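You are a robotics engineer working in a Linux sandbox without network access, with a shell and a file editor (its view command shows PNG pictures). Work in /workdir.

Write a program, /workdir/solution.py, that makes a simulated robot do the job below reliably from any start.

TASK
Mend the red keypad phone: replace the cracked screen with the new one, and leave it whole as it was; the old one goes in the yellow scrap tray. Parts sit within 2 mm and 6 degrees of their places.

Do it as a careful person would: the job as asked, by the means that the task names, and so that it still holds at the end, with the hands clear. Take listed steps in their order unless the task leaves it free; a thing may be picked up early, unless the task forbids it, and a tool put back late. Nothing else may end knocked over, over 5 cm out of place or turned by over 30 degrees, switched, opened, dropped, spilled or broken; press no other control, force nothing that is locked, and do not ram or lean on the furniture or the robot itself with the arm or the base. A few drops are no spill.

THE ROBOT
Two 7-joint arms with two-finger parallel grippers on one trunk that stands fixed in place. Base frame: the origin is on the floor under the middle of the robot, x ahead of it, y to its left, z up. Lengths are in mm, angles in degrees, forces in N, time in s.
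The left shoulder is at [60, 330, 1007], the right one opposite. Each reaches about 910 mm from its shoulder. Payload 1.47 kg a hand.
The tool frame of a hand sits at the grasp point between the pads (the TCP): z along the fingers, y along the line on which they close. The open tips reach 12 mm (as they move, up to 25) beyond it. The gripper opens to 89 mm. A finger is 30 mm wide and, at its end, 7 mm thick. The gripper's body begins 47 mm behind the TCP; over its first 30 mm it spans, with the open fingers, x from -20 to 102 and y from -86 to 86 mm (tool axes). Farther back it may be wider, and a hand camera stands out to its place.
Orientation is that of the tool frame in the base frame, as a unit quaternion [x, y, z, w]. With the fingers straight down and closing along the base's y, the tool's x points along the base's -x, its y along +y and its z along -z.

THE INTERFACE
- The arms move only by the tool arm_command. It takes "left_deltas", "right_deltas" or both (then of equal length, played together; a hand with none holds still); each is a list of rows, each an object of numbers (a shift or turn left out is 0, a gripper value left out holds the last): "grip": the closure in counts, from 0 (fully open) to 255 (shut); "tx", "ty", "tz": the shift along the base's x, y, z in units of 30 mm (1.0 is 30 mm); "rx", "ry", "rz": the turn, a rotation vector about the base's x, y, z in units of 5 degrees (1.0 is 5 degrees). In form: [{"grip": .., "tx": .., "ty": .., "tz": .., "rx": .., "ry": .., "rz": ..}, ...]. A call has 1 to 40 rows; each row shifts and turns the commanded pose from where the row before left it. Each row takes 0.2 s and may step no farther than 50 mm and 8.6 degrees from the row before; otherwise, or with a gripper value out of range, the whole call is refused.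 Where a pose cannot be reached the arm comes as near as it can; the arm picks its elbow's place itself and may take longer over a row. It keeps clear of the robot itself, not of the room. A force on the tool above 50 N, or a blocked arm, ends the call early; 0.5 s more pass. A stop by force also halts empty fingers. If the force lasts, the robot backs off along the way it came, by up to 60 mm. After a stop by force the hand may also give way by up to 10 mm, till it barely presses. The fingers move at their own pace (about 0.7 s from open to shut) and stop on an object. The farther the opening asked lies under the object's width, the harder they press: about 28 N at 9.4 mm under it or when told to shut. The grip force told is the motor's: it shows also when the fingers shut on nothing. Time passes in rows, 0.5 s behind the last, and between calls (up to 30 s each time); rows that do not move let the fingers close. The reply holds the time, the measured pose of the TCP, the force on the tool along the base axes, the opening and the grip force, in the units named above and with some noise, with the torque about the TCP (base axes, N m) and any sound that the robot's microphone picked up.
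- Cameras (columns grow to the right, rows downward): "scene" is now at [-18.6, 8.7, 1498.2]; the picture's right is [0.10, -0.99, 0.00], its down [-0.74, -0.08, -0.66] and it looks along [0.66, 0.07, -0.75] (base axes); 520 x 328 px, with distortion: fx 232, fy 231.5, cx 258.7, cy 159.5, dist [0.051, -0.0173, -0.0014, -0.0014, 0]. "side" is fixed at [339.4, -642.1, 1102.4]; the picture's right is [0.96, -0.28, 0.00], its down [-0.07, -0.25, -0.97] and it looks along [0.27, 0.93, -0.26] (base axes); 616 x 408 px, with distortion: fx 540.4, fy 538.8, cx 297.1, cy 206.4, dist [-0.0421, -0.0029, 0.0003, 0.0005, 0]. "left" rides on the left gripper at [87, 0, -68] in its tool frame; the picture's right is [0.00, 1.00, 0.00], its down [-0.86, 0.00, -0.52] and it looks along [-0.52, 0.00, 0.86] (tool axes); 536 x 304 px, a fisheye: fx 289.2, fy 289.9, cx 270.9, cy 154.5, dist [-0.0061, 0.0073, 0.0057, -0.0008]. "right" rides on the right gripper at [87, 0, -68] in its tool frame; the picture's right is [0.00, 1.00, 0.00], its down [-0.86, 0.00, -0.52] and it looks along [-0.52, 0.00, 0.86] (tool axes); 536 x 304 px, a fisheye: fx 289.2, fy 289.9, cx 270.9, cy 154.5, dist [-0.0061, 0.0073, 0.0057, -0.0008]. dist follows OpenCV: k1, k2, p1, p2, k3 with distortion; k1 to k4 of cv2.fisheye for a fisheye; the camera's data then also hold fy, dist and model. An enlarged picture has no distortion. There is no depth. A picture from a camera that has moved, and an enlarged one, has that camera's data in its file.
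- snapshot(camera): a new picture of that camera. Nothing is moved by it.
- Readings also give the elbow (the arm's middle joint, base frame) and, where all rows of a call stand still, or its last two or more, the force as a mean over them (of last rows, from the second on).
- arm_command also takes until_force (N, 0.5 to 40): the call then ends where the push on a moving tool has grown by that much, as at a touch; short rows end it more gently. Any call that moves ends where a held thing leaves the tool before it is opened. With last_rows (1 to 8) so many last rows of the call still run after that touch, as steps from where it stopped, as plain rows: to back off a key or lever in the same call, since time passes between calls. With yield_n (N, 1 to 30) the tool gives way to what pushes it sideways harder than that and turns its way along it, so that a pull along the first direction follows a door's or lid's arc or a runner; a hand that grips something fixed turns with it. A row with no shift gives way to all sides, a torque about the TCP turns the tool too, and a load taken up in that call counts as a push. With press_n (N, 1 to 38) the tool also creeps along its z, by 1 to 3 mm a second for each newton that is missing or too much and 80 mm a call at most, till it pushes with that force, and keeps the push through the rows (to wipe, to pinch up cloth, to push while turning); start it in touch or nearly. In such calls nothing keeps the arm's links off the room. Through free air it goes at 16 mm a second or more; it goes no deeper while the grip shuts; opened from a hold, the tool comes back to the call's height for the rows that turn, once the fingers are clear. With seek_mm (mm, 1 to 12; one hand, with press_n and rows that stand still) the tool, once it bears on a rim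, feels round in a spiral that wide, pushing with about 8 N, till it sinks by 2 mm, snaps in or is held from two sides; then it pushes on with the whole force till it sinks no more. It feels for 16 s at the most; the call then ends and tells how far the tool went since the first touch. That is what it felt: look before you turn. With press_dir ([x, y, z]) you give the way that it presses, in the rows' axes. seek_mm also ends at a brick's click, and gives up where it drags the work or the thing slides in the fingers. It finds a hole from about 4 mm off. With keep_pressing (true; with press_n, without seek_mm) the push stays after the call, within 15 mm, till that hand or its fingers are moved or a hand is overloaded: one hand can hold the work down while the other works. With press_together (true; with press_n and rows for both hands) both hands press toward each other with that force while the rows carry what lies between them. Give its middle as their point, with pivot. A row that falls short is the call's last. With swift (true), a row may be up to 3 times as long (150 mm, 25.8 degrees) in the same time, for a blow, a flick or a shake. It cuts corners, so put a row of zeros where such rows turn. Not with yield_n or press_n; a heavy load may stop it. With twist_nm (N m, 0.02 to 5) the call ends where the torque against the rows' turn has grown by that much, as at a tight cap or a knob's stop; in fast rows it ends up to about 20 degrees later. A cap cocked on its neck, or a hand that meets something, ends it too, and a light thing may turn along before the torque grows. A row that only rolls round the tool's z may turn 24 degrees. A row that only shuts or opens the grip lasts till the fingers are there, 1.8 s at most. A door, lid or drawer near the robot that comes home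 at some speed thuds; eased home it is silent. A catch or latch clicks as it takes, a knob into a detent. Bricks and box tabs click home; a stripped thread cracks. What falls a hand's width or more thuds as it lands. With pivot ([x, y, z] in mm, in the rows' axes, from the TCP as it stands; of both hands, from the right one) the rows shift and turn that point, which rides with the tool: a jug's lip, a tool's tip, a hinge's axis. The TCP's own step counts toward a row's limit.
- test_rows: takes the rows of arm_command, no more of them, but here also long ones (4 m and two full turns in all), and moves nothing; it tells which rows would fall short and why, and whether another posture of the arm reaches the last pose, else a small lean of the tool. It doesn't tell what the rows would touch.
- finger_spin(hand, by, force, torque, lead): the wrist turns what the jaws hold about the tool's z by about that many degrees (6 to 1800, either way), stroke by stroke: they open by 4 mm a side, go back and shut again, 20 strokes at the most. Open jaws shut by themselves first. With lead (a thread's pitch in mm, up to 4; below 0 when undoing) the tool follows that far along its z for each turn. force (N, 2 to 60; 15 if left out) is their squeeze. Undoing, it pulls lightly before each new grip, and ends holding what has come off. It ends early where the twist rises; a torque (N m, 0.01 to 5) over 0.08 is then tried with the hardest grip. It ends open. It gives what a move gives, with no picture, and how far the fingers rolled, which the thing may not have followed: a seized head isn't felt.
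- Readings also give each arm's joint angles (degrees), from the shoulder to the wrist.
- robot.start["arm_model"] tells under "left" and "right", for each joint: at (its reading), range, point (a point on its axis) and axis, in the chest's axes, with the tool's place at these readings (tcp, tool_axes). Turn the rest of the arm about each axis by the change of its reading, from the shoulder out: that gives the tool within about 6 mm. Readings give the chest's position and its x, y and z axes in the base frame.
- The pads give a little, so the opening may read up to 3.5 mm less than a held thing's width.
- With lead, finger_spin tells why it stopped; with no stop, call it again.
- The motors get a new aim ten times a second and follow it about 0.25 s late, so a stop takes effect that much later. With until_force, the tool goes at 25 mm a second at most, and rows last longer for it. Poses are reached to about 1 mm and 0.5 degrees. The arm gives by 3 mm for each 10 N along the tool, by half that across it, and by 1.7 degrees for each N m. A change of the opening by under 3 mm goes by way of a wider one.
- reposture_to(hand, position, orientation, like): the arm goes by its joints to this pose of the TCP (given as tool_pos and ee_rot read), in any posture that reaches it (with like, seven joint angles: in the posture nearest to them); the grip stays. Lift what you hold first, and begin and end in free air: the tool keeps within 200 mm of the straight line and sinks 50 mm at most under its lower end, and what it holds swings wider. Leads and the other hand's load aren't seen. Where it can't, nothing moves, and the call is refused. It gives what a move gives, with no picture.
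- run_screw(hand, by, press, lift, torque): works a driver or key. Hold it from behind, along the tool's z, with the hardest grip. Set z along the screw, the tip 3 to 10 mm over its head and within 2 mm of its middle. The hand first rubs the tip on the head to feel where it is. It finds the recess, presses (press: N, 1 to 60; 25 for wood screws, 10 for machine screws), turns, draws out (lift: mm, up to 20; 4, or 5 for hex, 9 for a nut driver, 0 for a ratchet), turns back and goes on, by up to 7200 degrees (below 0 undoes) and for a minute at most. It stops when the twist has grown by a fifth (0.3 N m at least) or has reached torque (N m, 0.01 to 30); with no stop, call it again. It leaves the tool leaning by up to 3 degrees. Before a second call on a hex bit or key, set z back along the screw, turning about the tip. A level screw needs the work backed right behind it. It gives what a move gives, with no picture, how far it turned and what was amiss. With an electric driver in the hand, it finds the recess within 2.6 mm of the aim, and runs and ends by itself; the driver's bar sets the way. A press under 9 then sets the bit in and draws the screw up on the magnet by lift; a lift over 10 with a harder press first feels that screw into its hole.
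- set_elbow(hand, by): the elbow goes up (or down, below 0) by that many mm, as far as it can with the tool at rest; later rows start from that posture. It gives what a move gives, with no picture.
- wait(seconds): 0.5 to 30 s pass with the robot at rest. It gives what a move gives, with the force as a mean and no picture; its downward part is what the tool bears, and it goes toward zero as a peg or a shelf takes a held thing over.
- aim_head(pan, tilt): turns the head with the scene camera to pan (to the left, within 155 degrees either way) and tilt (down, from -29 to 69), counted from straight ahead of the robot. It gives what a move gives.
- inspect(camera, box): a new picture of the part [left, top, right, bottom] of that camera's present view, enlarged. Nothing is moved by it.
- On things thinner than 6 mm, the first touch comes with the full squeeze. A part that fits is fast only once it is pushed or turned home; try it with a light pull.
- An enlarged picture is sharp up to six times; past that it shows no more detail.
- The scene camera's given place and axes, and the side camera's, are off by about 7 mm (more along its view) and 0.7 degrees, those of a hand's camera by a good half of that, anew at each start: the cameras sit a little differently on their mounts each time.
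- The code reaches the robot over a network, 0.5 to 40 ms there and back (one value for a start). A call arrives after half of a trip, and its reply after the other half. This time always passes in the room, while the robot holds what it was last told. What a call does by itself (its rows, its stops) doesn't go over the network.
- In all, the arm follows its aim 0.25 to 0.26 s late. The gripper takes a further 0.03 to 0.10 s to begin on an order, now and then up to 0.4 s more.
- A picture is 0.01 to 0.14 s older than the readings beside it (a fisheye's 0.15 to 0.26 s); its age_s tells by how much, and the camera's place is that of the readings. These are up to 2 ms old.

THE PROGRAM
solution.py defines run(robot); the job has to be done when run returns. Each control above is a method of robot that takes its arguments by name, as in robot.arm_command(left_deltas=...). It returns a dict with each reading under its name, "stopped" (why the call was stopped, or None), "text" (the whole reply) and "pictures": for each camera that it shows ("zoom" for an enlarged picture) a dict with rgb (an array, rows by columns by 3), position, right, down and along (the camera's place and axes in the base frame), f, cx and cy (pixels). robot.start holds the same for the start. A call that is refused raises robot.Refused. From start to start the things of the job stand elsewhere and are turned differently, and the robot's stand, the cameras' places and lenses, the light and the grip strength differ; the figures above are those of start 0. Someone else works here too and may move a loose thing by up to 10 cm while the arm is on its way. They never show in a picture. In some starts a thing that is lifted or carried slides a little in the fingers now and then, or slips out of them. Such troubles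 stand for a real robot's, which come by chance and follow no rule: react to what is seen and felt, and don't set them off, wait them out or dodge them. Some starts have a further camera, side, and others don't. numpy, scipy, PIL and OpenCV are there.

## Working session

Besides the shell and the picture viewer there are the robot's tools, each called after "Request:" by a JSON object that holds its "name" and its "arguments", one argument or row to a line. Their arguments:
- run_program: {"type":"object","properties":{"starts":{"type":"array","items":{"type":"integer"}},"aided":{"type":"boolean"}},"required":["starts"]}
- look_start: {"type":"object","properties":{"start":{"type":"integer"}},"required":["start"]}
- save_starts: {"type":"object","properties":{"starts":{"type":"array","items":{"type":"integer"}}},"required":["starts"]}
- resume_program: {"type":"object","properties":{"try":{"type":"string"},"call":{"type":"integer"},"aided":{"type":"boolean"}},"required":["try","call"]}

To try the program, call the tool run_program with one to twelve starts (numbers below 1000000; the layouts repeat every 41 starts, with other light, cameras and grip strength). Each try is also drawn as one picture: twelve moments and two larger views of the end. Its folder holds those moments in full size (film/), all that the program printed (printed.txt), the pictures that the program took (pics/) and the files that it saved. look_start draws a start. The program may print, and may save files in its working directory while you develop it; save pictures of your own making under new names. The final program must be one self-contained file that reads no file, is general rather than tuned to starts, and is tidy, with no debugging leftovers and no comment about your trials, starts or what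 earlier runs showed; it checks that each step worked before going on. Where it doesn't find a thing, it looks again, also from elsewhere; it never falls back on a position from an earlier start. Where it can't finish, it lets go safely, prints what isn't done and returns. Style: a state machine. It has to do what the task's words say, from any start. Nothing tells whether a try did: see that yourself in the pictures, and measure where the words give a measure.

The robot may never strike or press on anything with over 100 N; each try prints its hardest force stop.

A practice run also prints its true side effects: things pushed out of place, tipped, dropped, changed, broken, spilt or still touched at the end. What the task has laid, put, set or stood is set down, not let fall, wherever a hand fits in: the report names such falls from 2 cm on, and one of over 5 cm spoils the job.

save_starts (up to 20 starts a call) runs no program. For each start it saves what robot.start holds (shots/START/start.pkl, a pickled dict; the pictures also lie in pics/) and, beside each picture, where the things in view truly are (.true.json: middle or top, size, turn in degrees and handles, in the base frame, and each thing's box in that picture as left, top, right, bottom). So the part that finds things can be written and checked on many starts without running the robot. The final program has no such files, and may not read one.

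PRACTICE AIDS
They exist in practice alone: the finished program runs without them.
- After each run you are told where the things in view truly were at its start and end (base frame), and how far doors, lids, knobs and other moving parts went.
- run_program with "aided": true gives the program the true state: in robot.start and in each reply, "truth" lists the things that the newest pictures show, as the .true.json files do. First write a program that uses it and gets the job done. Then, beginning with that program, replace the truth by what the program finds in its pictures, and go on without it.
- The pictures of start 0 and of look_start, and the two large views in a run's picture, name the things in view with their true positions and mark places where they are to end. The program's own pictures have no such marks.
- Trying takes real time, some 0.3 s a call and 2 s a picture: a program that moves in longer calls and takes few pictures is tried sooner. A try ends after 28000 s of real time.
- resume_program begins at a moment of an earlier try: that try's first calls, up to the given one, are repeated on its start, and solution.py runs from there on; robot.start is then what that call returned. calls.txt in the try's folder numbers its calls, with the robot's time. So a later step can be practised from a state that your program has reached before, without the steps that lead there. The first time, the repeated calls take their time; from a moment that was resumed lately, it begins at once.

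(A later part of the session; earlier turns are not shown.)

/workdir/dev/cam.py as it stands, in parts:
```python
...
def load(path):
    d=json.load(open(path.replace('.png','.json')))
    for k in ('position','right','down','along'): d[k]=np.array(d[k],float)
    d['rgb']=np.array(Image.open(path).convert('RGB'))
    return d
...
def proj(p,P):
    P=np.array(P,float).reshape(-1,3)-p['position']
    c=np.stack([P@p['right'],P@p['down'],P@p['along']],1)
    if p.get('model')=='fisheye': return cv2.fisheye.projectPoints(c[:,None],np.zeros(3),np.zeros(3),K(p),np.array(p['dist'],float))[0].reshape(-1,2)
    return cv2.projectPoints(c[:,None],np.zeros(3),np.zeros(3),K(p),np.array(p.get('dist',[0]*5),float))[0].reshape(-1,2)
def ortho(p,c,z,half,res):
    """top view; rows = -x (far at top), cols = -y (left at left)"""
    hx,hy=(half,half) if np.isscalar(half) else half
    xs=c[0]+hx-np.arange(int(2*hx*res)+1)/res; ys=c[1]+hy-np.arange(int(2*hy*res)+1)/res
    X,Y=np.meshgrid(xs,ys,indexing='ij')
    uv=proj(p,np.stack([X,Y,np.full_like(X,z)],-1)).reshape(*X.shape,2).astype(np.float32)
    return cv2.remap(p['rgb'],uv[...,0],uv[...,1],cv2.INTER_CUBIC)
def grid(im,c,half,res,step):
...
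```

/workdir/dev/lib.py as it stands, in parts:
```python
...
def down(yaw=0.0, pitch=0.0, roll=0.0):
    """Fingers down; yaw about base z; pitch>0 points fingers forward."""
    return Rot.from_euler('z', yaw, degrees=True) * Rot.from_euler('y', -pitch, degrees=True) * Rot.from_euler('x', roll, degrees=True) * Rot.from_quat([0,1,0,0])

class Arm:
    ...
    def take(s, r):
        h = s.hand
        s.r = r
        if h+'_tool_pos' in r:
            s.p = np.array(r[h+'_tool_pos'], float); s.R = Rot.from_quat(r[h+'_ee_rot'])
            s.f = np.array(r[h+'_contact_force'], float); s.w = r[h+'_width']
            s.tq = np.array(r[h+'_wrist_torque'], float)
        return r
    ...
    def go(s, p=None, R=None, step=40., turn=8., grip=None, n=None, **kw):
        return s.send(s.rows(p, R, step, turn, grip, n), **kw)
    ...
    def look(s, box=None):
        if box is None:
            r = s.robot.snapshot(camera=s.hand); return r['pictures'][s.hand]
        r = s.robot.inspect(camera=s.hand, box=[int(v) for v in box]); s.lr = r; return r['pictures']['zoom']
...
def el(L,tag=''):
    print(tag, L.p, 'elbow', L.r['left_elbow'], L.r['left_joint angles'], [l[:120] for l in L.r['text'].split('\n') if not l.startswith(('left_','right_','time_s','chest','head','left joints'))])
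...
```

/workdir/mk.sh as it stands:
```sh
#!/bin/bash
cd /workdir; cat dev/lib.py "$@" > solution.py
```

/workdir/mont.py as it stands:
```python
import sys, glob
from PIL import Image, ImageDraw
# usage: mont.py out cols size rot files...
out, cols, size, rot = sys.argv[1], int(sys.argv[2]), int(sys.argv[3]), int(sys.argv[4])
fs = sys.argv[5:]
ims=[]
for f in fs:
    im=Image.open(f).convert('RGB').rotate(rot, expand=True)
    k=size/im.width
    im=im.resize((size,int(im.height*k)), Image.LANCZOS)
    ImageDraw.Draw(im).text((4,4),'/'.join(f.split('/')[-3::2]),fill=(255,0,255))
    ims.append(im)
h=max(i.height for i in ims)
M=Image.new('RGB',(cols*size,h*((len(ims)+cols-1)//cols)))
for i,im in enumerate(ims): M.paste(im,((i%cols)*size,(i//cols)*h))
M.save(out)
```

View /workdir/pics/m.png

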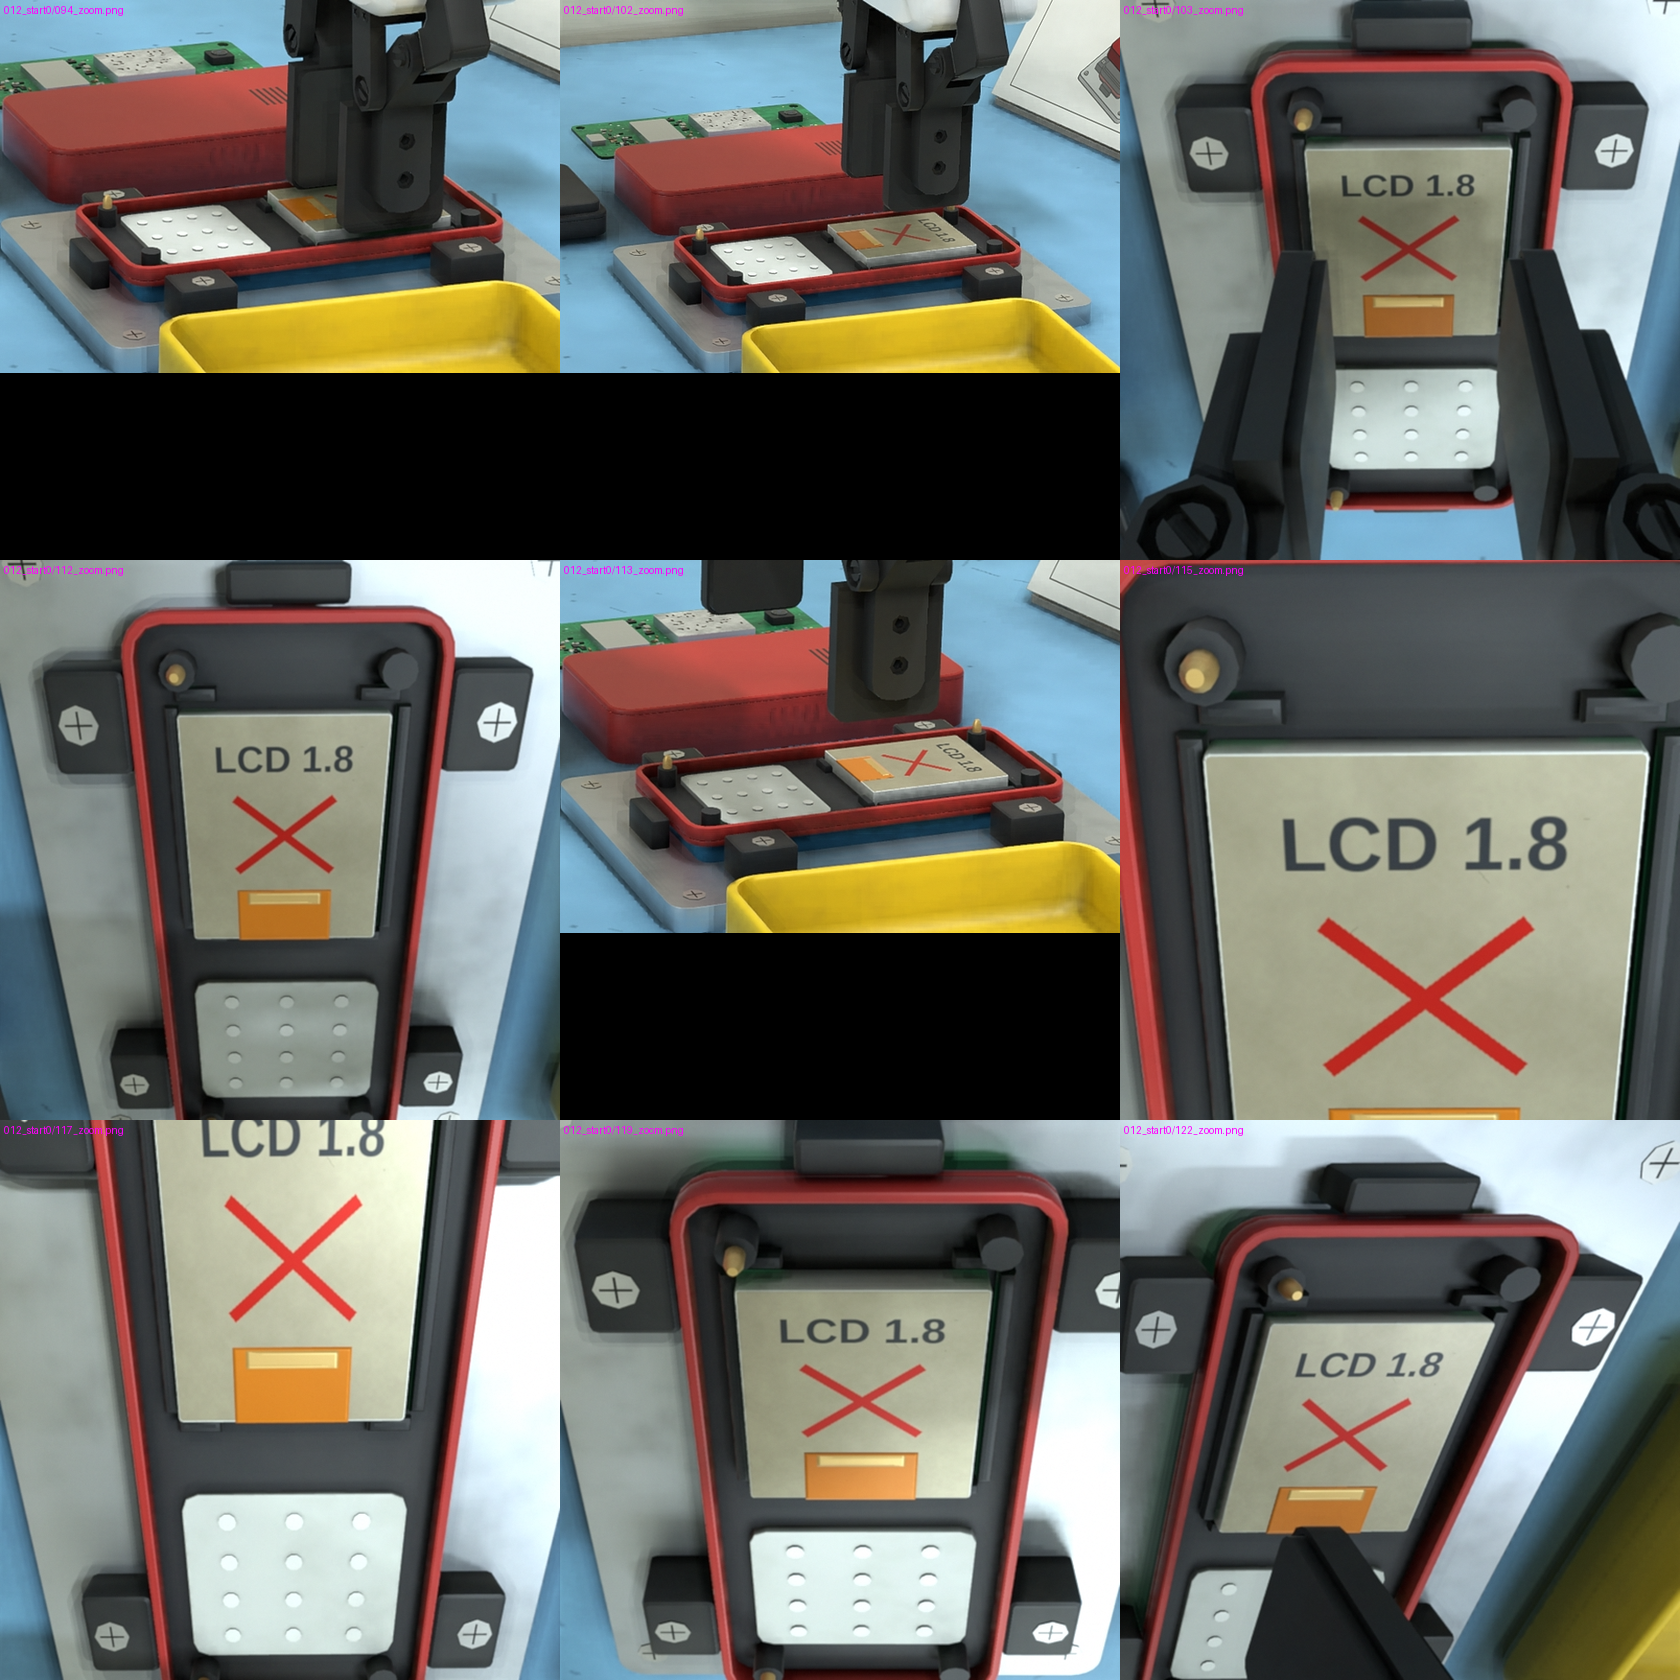

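```bash
cd /workdir; cat > t.py <<'EOF'
import sys; sys.path.insert(0,'dev')
from cam import *
ims=[]
for f,z in (('runs/011_start0/pics/080_zoom.png',760),('runs/008_start0/pics/044_zoom.png',760)):
    p=load(f); c=(700,160)
    im=ortho(p,c,z,(80,55),6)
    ims.append(grid(im,c,(80,55),6,10))
Image.fromarray(np.hstack(ims)).save('pics/m.png')
EOF
python3 t.py; for f in runs/012_start0/pics/11[2579]_zoom.json runs/012_start0/pics/122_zoom.json; do cat $f; echo; done
```

```text
{"position": [774.5, 162.2, 877.3], "right": [-0.001, -1.0, -0.0039], "down": [-0.8519, -0.0012, 0.5237], "along": [-0.5237, 0.0038, -0.8518], "f": 641.6, "cx": 262.0, "cy": 356.8, "age_s": 0.241}
{"position": [774.2, 161.4, 867.1], "right": [-0.0011, -1.0, -0.004], "down": [-0.8517, -0.0012, 0.524], "along": [-0.524, 0.004, -0.8517], "f": 1220.5, "cx": 267.5, "cy": 555.9, "age_s": 0.248}
{"position": [724.4, 161.8, 867.1], "right": [-0.0014, -1.0, -0.0041], "down": [-0.8527, -0.0009, 0.5225], "along": [-0.5225, 0.0042, -0.8527], "f": 602.3, "cx": 264.8, "cy": 482.1, "age_s": 0.259}
{"position": [836.1, 161.3, 867.7], "right": [0.0012, -1.0, -0.0027], "down": [-0.8517, -0.0024, 0.524], "along": [-0.524, 0.0016, -0.8517], "f": 892.7, "cx": 267.4, "cy": 41.9, "age_s": 0.238}
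{"position": [794.4, 231.7, 867.8], "right": [0.0008, -1.0, 0.0004], "down": [-0.8535, -0.0005, 0.5211], "along": [-0.5211, -0.0009, -0.8535], "f": 691.9, "cx": -163.8, "cy": 264.7, "age_s": 0.249}
```

View /workdir/pics/m.png

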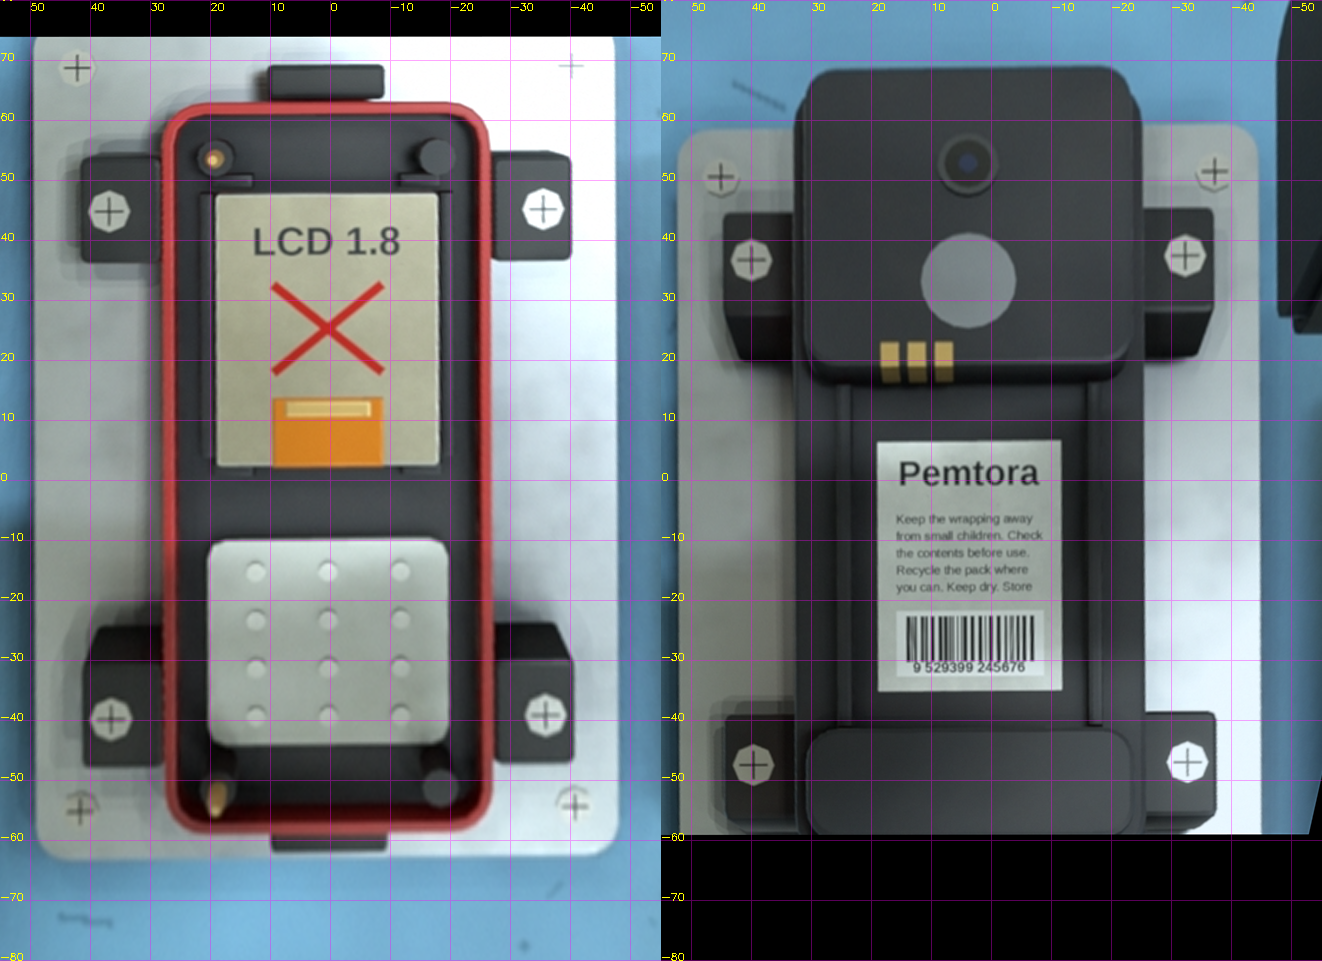

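```bash
cd /workdir; cat >> dev/lib.py <<'EOF'
MOUNT=np.array([87,0,-68.]); CAMAX=np.array([[0,1,0],[-0.857,0,-0.515],[-0.515,0,0.857]])
def view(L, pts, margin=8):
    Rm=L.R.as_matrix(); c=(np.array(pts,float)-L.p)@Rm-MOUNT; c=c@CAMAX.T
    r=np.hypot(c[:,0],c[:,1]); k=np.arctan2(r,c[:,2])/np.maximum(r,1e-9)
    u=270.9+289.2*k*c[:,0]; v=154.5+289.9*k*c[:,1]
    p=L.look([max(0,u.min()-margin),max(0,v.min()-margin),min(536,u.max()+margin),min(304,v.max()+margin)])
    return p
def rect(c,hx,hy): return [[c[0]+a*hx,c[1]+b*hy,c[2]] for a in (-1,1) for b in (-1,1)]
def aim(L, target, R, dist, off=0.0):
    """TCP so that target lies on the camera axis (off degrees above), dist away"""
    Rm=R.as_matrix(); a=np.radians(off); ax=CAMAX[2]*np.cos(a)-CAMAX[1]*np.sin(a)
    return np.array(target)-Rm@(MOUNT+dist*ax)
EOF
cat > dev/e1.py <<'EOF'
def run(robot):
    P = np.array([700,160,760.])
    L = Arm(robot,'left')
    L.go(P+[0,0,80])
    rec=[]
    for yaw,pitch,roll,dist in [(180,0,0,190),(180,-25,0,190),(180,15,0,190),(135,0,0,190),(90,0,0,190),(90,-25,0,190),(135,0,20,190),(180,0,20,190),(180,0,-20,190),(225,0,0,190),(270,0,0,190),(270,-25,0,190),(180,0,0,260)]:
        R=down(yaw,pitch,roll)
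        L.go(aim(L,P,R,dist,8),R,step=25,turn=6); el(L)
        L.take(robot.wait(seconds=0.5))
        p=view(L,rect(P,70,50),0); rec.append((L.p,L.R.as_quat(),p))
        p=view(L,rect(P+[35,0,0],28,30),0); rec.append((L.p,L.R.as_quat(),p))
        Rm=L.R.as_matrix(); print('   mount', (p['position']-L.p)@Rm, np.array([p['right'],p['down'],p['along']])@Rm @ CAMAX.T*57.3 [()] if False else '')
    pickle.dump(rec,open('rec.pkl','wb'))
EOF
sed -i "s/, np.array(\[p\['right'\],p\['down'\],p\['along'\]\])@Rm @ CAMAX.T\*57.3 \[()\] if False else '')/)/" dev/e1.py; ./mk.sh dev/e1.py; tail -2 runs/012_start0/calls.txt
```

```text
101 99.0 s arm_command
102 99.0 s inspect
```

Request:
{"name": "resume_program", "arguments": {
  "try": "012_start0",
  "call": 101,
  "aided": true
}}

```text
start 0: the program ran to its end; ended at 147 s after 53 calls; force stops 0; side effects: none; picture: runs/013_start0/film.png
truly, at the start (base frame, mm): new screen middle [560.0, -54.0, 749.0], turned -73.0 degrees; red front shell middle [700.0, 160.0, 760.0], turned -90.0 degrees; red battery cover middle [700.0, 160.0, 768.0], turned -90.0 degrees; yellow scrap tray top [681.0, 33.0, 744.0], turned 88.0 degrees; kitchen scale middle [600.0, -250.0, 787.0], turned -90.0 degrees; kitchen scale tare button middle [514.0, -305.0, 797.0], slid to -0.0 (shut 0.0, open 2.0); yellow scrap tray middle [681.0, 33.0, 752.0], turned 88.0 degrees
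truly, at the end (base frame, mm): new screen middle [560.0, -54.0, 749.0], turned -73.0 degrees; green keypad board middle [715.0, 351.0, 743.0], turned -90.0 degrees; small white battery middle [590.0, 345.0, 743.0], turned -90.0 degrees; red front shell middle [700.0, 160.0, 760.0], turned -90.0 degrees; black inner frame middle [575.0, 264.0, 748.0], turned -90.0 degrees; red battery cover middle [715.0, 265.0, 749.0], turned -90.0 degrees; cracked screen middle [722.0, 160.0, 759.0], turned -90.0 degrees; yellow scrap tray top [682.0, 32.0, 744.0], turned 88.0 degrees; yellow scrap tray middle [682.0, 32.0, 752.0], turned 88.0 degrees; phone leaflet middle [985.0, 157.0, 873.0], turned -80.0 degrees; kitchen scale tare button middle [514.0, -305.0, 797.0], slid to -0.0 (shut 0.0, open 2.0); kitchen scale middle [600.0, -250.0, 787.0], turned -90.0 degrees; second left small parts cabinet drawer middle [804.0, -230.0, 953.0], slid to 0.0 (shut 0.0, open 125.0); third left small parts cabinet drawer middle [804.0, -230.0, 880.0], slid to 0.0 (shut 0.0, open 125.0); bottom left small parts cabinet drawer middle [804.0, -230.0, 807.0], slid to 0.0 (shut 0.0, open 125.0); second second small parts cabinet drawer middle [901.0, -230.0, 953.0], slid to 0.0 (shut 0.0, open 125.0)
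truly, parts that move: kitchen scale tare button slides from 0 (shut) to 2 (open) mm: -0 at the start, -0 to -0 on the way, -0 at the end; bottom left small parts cabinet drawer slides from 0 (shut) to 125 (open) mm: 0 at the start, 0 to 0 on the way, 0 at the end; third left small parts cabinet drawer slides from 0 (shut) to 125 (open) mm: 0 at the start, 0 to 0 on the way, 0 at the end; bottom second small parts cabinet drawer slides from 0 (shut) to 125 (open) mm: 0 at the start, 0 to 0 on the way, 0 at the end; second left small parts cabinet drawer slides from 0 (shut) to 125 (open) mm: 0 at the start, 0 to 0 on the way, 0 at the end; third second small parts cabinet drawer slides from 0 (shut) to 125 (open) mm: 0 at the start, 0 to 0 on the way, 0 at the end; second second small parts cabinet drawer slides from 0 (shut) to 125 (open) mm: 0 at the start, 0 to 0 on the way, 0 at the end
, -14.6, 84.5, 13.6, 56.1, -38.7] []
   mount [ 84.81  -0.23 -68.15]
 t=119.2 l p [691.1 173.5 864.4] cmd [700.   172.76 866.86] eul [90.08  4.46  0.08] F [-1.2 -0.6 -0.6] T [-0.05 -0.01  0.01] w 89.0 gf 0.2 
 [691.1 173.5 864.4] elbow [282.3, 273.6, 1195.2] [15.7, 40.5, -4.6, 76.5, 8.4, 62.4, -81.5] []
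   mount [ 85.16   1.32 -68.19]
 t=121.8 l p [691.2 217.9 850.5] cmd [700.   216.73 851.46] eul [90.16 29.59  0.29] F [0.6 0.1 0.7] T [ 0.01  0.   -0.02] w 89.0 gf 0.1 
 [691.2 217.9 850.5] elbow [290.6, 334.2, 1195.4] [-2.2, 40.3, 4.3, 82.7, 31.1, 60.6, -105.2] []
   mount [ 85.46   0.79 -68.37]
 t=125.3 l p [708.3 196.3 858.1] cmd [716.82 194.87 860.42] eul [136.71   4.31  20.13] F [0.1 0.4 0.2] T [0.02 0.   0.01] w 89.0 gf 0.2 
 [708.3 196.3 858.1] elbow [329.9, 295.1, 1130.5] [8.2, 55.9, -6.5, 51.1, 23.5, 83.8, -44.7] []
   mount [ 84.91   0.1  -68.42]
 t=128.5 l p [678.5 198.2 858.9] cmd [687.24 196.55 860.42] eul [-178.07    4.31   20.13] F [ 0.  -0.3  0.8] T [0.03 0.   0.  ] w 89.0 gf 0.0 
 [678.5 198.2 858.9] elbow [260.5, 283.4, 1223.6] [16.6, 33.6, -12.6, 92.1, 33.8, 52.6, -12.8] []
   mount [ 85.5   -1.35 -68.57]
 t=131.6 l p [678.4 125.6 858.4] cmd [687.24 123.45 860.42] eul [178.83   4.68 -19.88] F [-0.3 -0.5 -0.5] T [0.03 0.01 0.02] w 89.0 gf 0.0 
 [678.4 125.6 858.4] elbow [259.4, 174.4, 1165.4] [43.2, 48.9, -29.3, 70.4, 1.6, 67.8, 21.4] []
   mount [ 85.33  -1.39 -67.66]
 t=135.0 l p [682.8 152.6 864.8] cmd [690.97 150.97 866.86] eul [-134.51    4.6     0.31] F [0.4 0.8 0.5] T [ 0.04 -0.01  0.  ] w 89.0 gf 0.0 
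 [682.8 152.6 864.8] elbow [254.0, 206.1, 1189.6] [39.1, 42.6, -31.2, 79.7, 19.2, 60.9, 51.8] []
   mount [ 86.52  -1.83 -68.3 ]
 t=138.2 l p [692.1 149.  865. ] cmd [700.   147.24 866.86] eul [-89.76   4.62  -0.07] F [-0.7 -0.6 -0.2] T [-0.01 -0.03 -0.03] w 89.0 gf 0.1 
 [692.1 149.  865. ] elbow [273.3, 190.4, 1162.2] [40.9, 50.9, -39.2, 68.3, 26.4, 71.3, 94.3] []
   mount [ 87.76  -1.08 -68.07]
 t=140.8 l p [690.6 105.9 848.2] cmd [700.   103.27 851.46] eul [-90.02  29.59   0.25] F [ 0.4 -0.2  0.4] T [-0.02  0.01 -0.01] w 89.0 gf 0.1 
 [690.6 105.9 848.2] elbow [312.5, 179.7, 1043.1] [37.4, 75.2, -40.5, 25.1, 11.4, 96.0, 110.9] []
   mount [ 87.63  -1.13 -67.33]
 t=145.7 l p [704.5 160.8 928.1] cmd [714.59 160.   931.29] eul [-179.99    4.47    0.23] F [ 0.2  0.7 -0.3] T [-0.02  0.01 -0.04] w 89.0 gf 0.1 
 [704.5 160.8 928.1] elbow [267.7, 240.9, 1199.8] [27.1, 39.6, -18.6, 70.2, 11.8, 67.7, 8.9] []
   mount [ 86.06  -1.39 -67.9 ]
```

```bash
cd /workdir; cat runs/013_start0/printed.txt | grep -E 'mount|elbow' | cut -c1-200; ls runs/013_start0;  python3 mont.py pics/m.png 7 260 0 $(ls runs/013_start0/pics/*.png | grep -v 000_)
```

```text
 [684.8 160.1 866.4] elbow [270.2, 230.0, 1191.7] [30.8, 42.7, -23.0, 75.4, 16.9, 65.2, 6.1] []
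   mount [ 85.6   -1.71 -68.1 ]
 [642.8 159.4 850.8] elbow [196.3, 227.2, 1251.1] [46.6, 25.4, -29.4, 117.7, 10.8, 16.7, 12.4] []
   mount [ 85.77  -1.16 -68.4 ]
 [707.3 159.9 866.3] elbow [336.3, 253.8, 1082.6] [18.8, 65.4, -17.6, 31.8, 18.0, 94.0, 9.7] ['left hand out of reach, approached as far as the arm can: row 7 (row 7: the arm is stretched; short by 9.
   mount [ 85.45  -1.08 -67.74]
 [681.7 168.5 865.3] elbow [262.0, 251.1, 1210.9] [24.8, 36.8, -14.6, 84.5, 13.6, 56.1, -38.7] []
   mount [ 84.81  -0.23 -68.15]
 [691.1 173.5 864.4] elbow [282.3, 273.6, 1195.2] [15.7, 40.5, -4.6, 76.5, 8.4, 62.4, -81.5] []
   mount [ 85.16   1.32 -68.19]
 [691.2 217.9 850.5] elbow [290.6, 334.2, 1195.4] [-2.2, 40.3, 4.3, 82.7, 31.1, 60.6, -105.2] []
   mount [ 85.46   0.79 -68.37]
 [708.3 196.3 858.1] elbow [329.9, 295.1, 1130.5] [8.2, 55.9, -6.5, 51.1, 23.5, 83.8, -44.7] []
   mount [ 84.91   0.1  -68.42]
 [678.5 198.2 858.9] elbow [260.5, 283.4, 1223.6] [16.6, 33.6, -12.6, 92.1, 33.8, 52.6, -12.8] []
   mount [ 85.5   -1.35 -68.57]
 [678.4 125.6 858.4] elbow [259.4, 174.4, 1165.4] [43.2, 48.9, -29.3, 70.4, 1.6, 67.8, 21.4] []
   mount [ 85.33  -1.39 -67.66]
 [682.8 152.6 864.8] elbow [254.0, 206.1, 1189.6] [39.1, 42.6, -31.2, 79.7, 19.2, 60.9, 51.8] []
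   mount [ 86.52  -1.83 -68.3 ]
 [692.1 149.  865. ] elbow [273.3, 190.4, 1162.2] [40.9, 50.9, -39.2, 68.3, 26.4, 71.3, 94.3] []
   mount [ 87.76  -1.08 -68.07]
 [690.6 105.9 848.2] elbow [312.5, 179.7, 1043.1] [37.4, 75.2, -40.5, 25.1, 11.4, 96.0, 110.9] []
   mount [ 87.63  -1.13 -67.33]
 [704.5 160.8 928.1] elbow [267.7, 240.9, 1199.8] [27.1, 39.6, -18.6, 70.2, 11.8, 67.7, 8.9] []
   mount [ 86.06  -1.39 -67.9 ]
calls.txt
film
film.png
pics
printed.txt
rec.pkl
solution.py
```

View /workdir/pics/m.png

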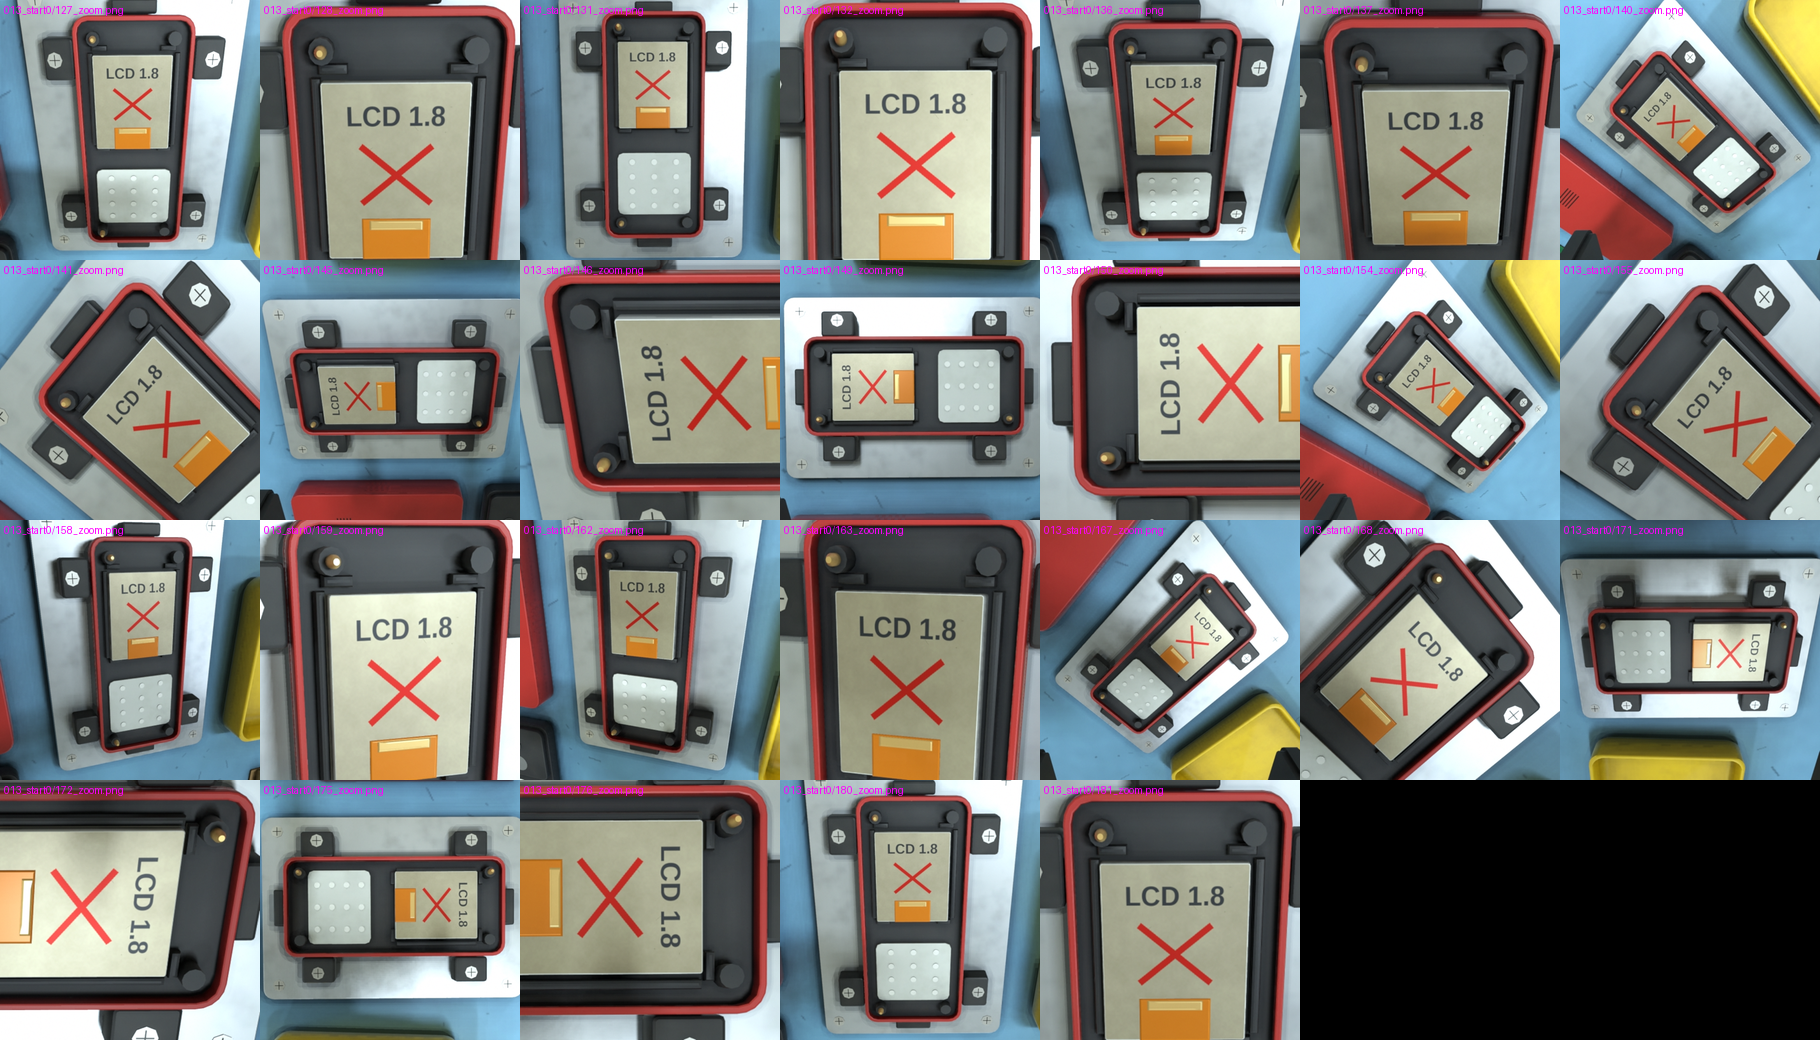

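```bash
cd /workdir; cat > dev/ba.py <<'EOF'
import sys; sys.path.insert(0,'dev')
from cam import *
from scipy.spatial.transform import Rotation as Rot
from scipy.optimize import least_squares
def screw_t(res, r=3.4, pad=4.6, ring=True):
    n=int(pad*res); ss=4
    y,x=(np.mgrid[-n*ss-ss//2:(n+1)*ss-ss//2,-n*ss-ss//2:(n+1)*ss-ss//2]+.5)/(res*ss)
    t=np.where(np.hypot(x,y)<r,1.0,0.15 if ring else 1.0)
    t[((abs(x)<.25)&(abs(y)<2.3))|((abs(y)<.25)&(abs(x)<2.3))]=0.2
    return cv2.GaussianBlur(cv2.resize(t.astype(np.float32),(2*n+1,2*n+1),interpolation=cv2.INTER_AREA),(0,0),0.12*res)
def find(p,P,T,res,search):
    h=T.shape[0]//2/res+search
    im=ortho(p,P,P[2],h,res).astype(np.float32).mean(2)
    m=cv2.matchTemplate(im,T,cv2.TM_CCOEFF_NORMED); _,s,_,(j,i)=cv2.minMaxLoc(m)
    if not(0<i<m.shape[0]-1 and 0<j<m.shape[1]-1): return None,0
    di=.5*(m[i-1,j]-m[i+1,j])/(m[i-1,j]-2*m[i,j]+m[i+1,j]); dj=.5*(m[i,j-1]-m[i,j+1])/(m[i,j-1]-2*m[i,j]+m[i,j+1])
    Q=np.array([P[0]+h-(i+di+T.shape[0]//2)/res,P[1]+h-(j+dj+T.shape[0]//2)/res,P[2]])
    return proj(p,Q)[0],s
def corr(p,e):
    A=np.array([p['right'],p['down'],p['along']]); q=dict(p)
    q['position']=p['position']+e[:3]@A
    A2=Rot.from_rotvec(np.radians(e[3:6])).as_matrix().T@A
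    q['right'],q['down'],q['along']=A2; return q
if __name__=='__main__':
    rec=pickle.load(open('runs/013_start0/rec.pkl','rb'))
    A=[];b=[]
    for P,q,p in rec:
        A.append(np.hstack([Rot.from_quat(q).as_matrix(),np.eye(3)])); b.append(p['position']-P)
    x=np.linalg.lstsq(np.vstack(A),np.hstack(b),rcond=None)[0]; print('mount,bias',x, (np.vstack(A)@x-np.hstack(b)).reshape(-1,3)[::2])
    for P,q,p in rec[::2]:
        M=np.array([p['right'],p['down'],p['along']])@Rot.from_quat(q).as_matrix()
        print(np.degrees(Rot.from_matrix(M@np.array([[0,1,0],[-0.857,0,-0.515],[-0.515,0,0.857]]).T).as_rotvec()),end=' ')
    T=screw_t(10); T2=screw_t(10,pad=2.6,ring=False)
    pts=np.array([[700+a*42,160+b*36,760] for a in(1,-1) for b in (1,-1)]+[[700+a*68,160+b*45,748] for a in(1,-1) for b in (1,-1)],float)
    e=np.zeros(6)
    for it in range(3):
        obs=[]
        for k,(P,q,p) in enumerate(rec):
            pc=corr(p,e)
            for j,X in enumerate(pts):
                if j>=4 and it==0: continue
                uv=proj(pc,X)[0]
                if uv.min()<20 or uv.max()>516: continue
                uv,s=find(pc,X,T if j<4 else T2,10,7 if it<2 else 1.5)
                if s>0.7: obs.append((k,j,uv,s))
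        def f(x):
            X=x[6:].reshape(-1,3)
            return np.concatenate([(proj(corr(rec[k][2],x),X[j])[0]-uv)/rec[k][2]['f']*190 for k,j,uv,s in obs]+[1e-3*(X-pts).ravel()])
        r=least_squares(f,np.r_[e,pts.ravel()],loss='soft_l1',f_scale=.2); e=r.x[:6]; pts=r.x[6:].reshape(-1,3)
        print('\n',len(obs),e,'rms',np.sqrt(np.mean(r.fun[:2*len(obs)]**2))); print(pts-[700,160,0])
    for k in range(0,len(rec),2): print(k,np.array([r.fun[2*i:2*i+2] for i,o in enumerate(obs) if o[0]==k]).mean(0))
    np.save('e0.npy',e)
EOF
python3 dev/ba.py
```

```text
mount,bias [ 86.51  -0.05 -67.78  -1.03   1.28   0.26] [[-0.13 -0.28 -0.06]
 [-0.1   0.17  0.01]
 [ 0.02  0.26  0.12]
 [ 0.06 -0.06  0.03]
 [ 0.34 -0.1  -0.04]
 [-0.19  0.07  0.26]
 [ 0.11  0.09 -0.27]
 [ 0.04 -0.18  0.04]
 [ 0.14 -0.04  0.01]
 [ 0.26  0.05 -0.25]
 [-0.01  0.05 -0.13]
 [ 0.04  0.08  0.1 ]
 [-0.57 -0.06  0.18]]
[ 0.24 -0.06  0.02] [ 0.31  0.03 -0.03] [0.25 0.05 0.02] [ 0.25 -0.13 -0.  ] [ 0.06 -0.05 -0.03] [ 0.11 -0.1   0.08] [ 0.17 -0.05  0.08] [0.21 0.04 0.11] [ 0.17 -0.    0.02] [0.16 0.08 0.05] [0.1  0.09 0.1 ] [0.05 0.1  0.06] [ 0.17 -0.02  0.04] 
 58 [-2.64  2.14  2.85 -0.08  0.21  0.51] rms 0.11591388886931357
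[[ 40.96  37.32 758.47]
 [ 40.81 -35.15 758.48]
 [-43.5   37.49 758.72]
 [-43.67 -34.94 758.73]
 [ 68.    45.   748.  ]
 [ 68.   -45.   748.  ]
 [-68.    45.   748.  ]
 [-68.   -45.   748.  ]]

 92 [-2.67  2.32  2.84 -0.03  0.25  0.3 ] rms 0.11219015015404213
[[ 40.84  37.5  758.5 ]
 [ 40.95 -34.98 758.45]
 [-43.63  37.37 758.71]
 [-43.54 -35.07 758.67]
 [ 64.94  45.6  748.31]
 [ 65.01 -42.9  748.53]
 [-67.78  45.4  748.72]
 [-67.65 -43.15 748.74]]

 98 [-2.64  2.29  2.95 -0.03  0.23  0.31] rms 0.11185455546827004
[[ 40.82  37.49 758.49]
 [ 40.92 -34.96 758.44]
 [-43.61  37.36 758.7 ]
 [-43.53 -35.04 758.66]
 [ 64.94  45.56 748.4 ]
 [ 65.05 -42.97 748.39]
 [-67.75  45.39 748.73]
 [-67.64 -43.11 748.73]]
0 [0.15 0.08]
2 [-0.01  0.13]
4 [-0.12 -0.18]
6 [-0.11 -0.02]
8 [-0.07  0.02]
10 [ 0.16 -0.03]
12 [-0.04  0.04]
14 [0.17 0.04]
16 [-0.01  0.03]
18 [ 0.21 -0.18]
20 [-0.07  0.08]
22 [-0.08 -0.04]
24 [0.01 0.11]
```

```bash
cd /workdir; cat > t.py <<'EOF'
import sys; sys.path.insert(0,'dev')
from ba import *
rec=pickle.load(open('runs/013_start0/rec.pkl','rb'))
b=np.array([-1.03,1.28,.26])
for r in rec: r[2]['position']=r[2]['position']-b
e=np.load('e0.npy'); T=screw_t(10); T2=screw_t(10,pad=2.6,ring=False)
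def model(x): 
    P=np.array([[a*42,bb*36,0] for a in(1,-1) for bb in (1,-1)]+[[a*66,bb*44,x[4]] for a in(1,-1) for bb in (1,-1)],float)
    return Rot.from_euler('z',x[3],degrees=True).apply(P)+x[:3]
x=np.array([700,160,759,0,-10.]); obs=[]
for k,(P,q,p) in enumerate(rec):
    pc=corr(p,e)
    for j,X in enumerate(model(x)):
        uv=proj(pc,X)[0]
        if uv.min()<20 or uv.max()>516: continue
        uv,s=find(pc,X,T if j<4 else T2,10,2.5)
        if s>0.7: obs.append((k,j,uv,s))
def f(v):
    X=model(v[6:]); return np.concatenate([(proj(corr(rec[k][2],v),X[j])[0]-uv)/rec[k][2]['f']*190 for k,j,uv,s in obs])
r=least_squares(f,np.r_[e,x],loss='soft_l1',f_scale=.2); print(r.x,np.sqrt(np.mean(r.fun**2)))
e=r.x[:6]; np.save('e0b.npy',e); c=r.x[6:8]
ims=[]
for k,z in ((3,758),(11,758),(23,758),(9,758)):
    im=ortho(corr(rec[k][2],e),c+[35,0],z,(28,30),14); im=(255*(im/255.)**.55).astype(np.uint8)
    ims.append(grid(im,c,(28,30),14,5))
Image.fromarray(np.vstack([np.hstack(ims[:2]),np.hstack(ims[2:])])).save('pics/m.png')
for k in (3,11,23,9): print(rec[k][2]['position']-[700,160,0])
EOF
python3 t.py
```

```text
[ -2.61   2.33   4.05   0.01   0.23   0.32 699.6  159.94 758.3    0.06  -9.95] 0.1174041245419795
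[ -7.17  -0.38 948.64]
[ -8.07  16.12 951.54]
[-10.27 -13.18 949.54]
[ -8.87 -67.58 938.94]
```

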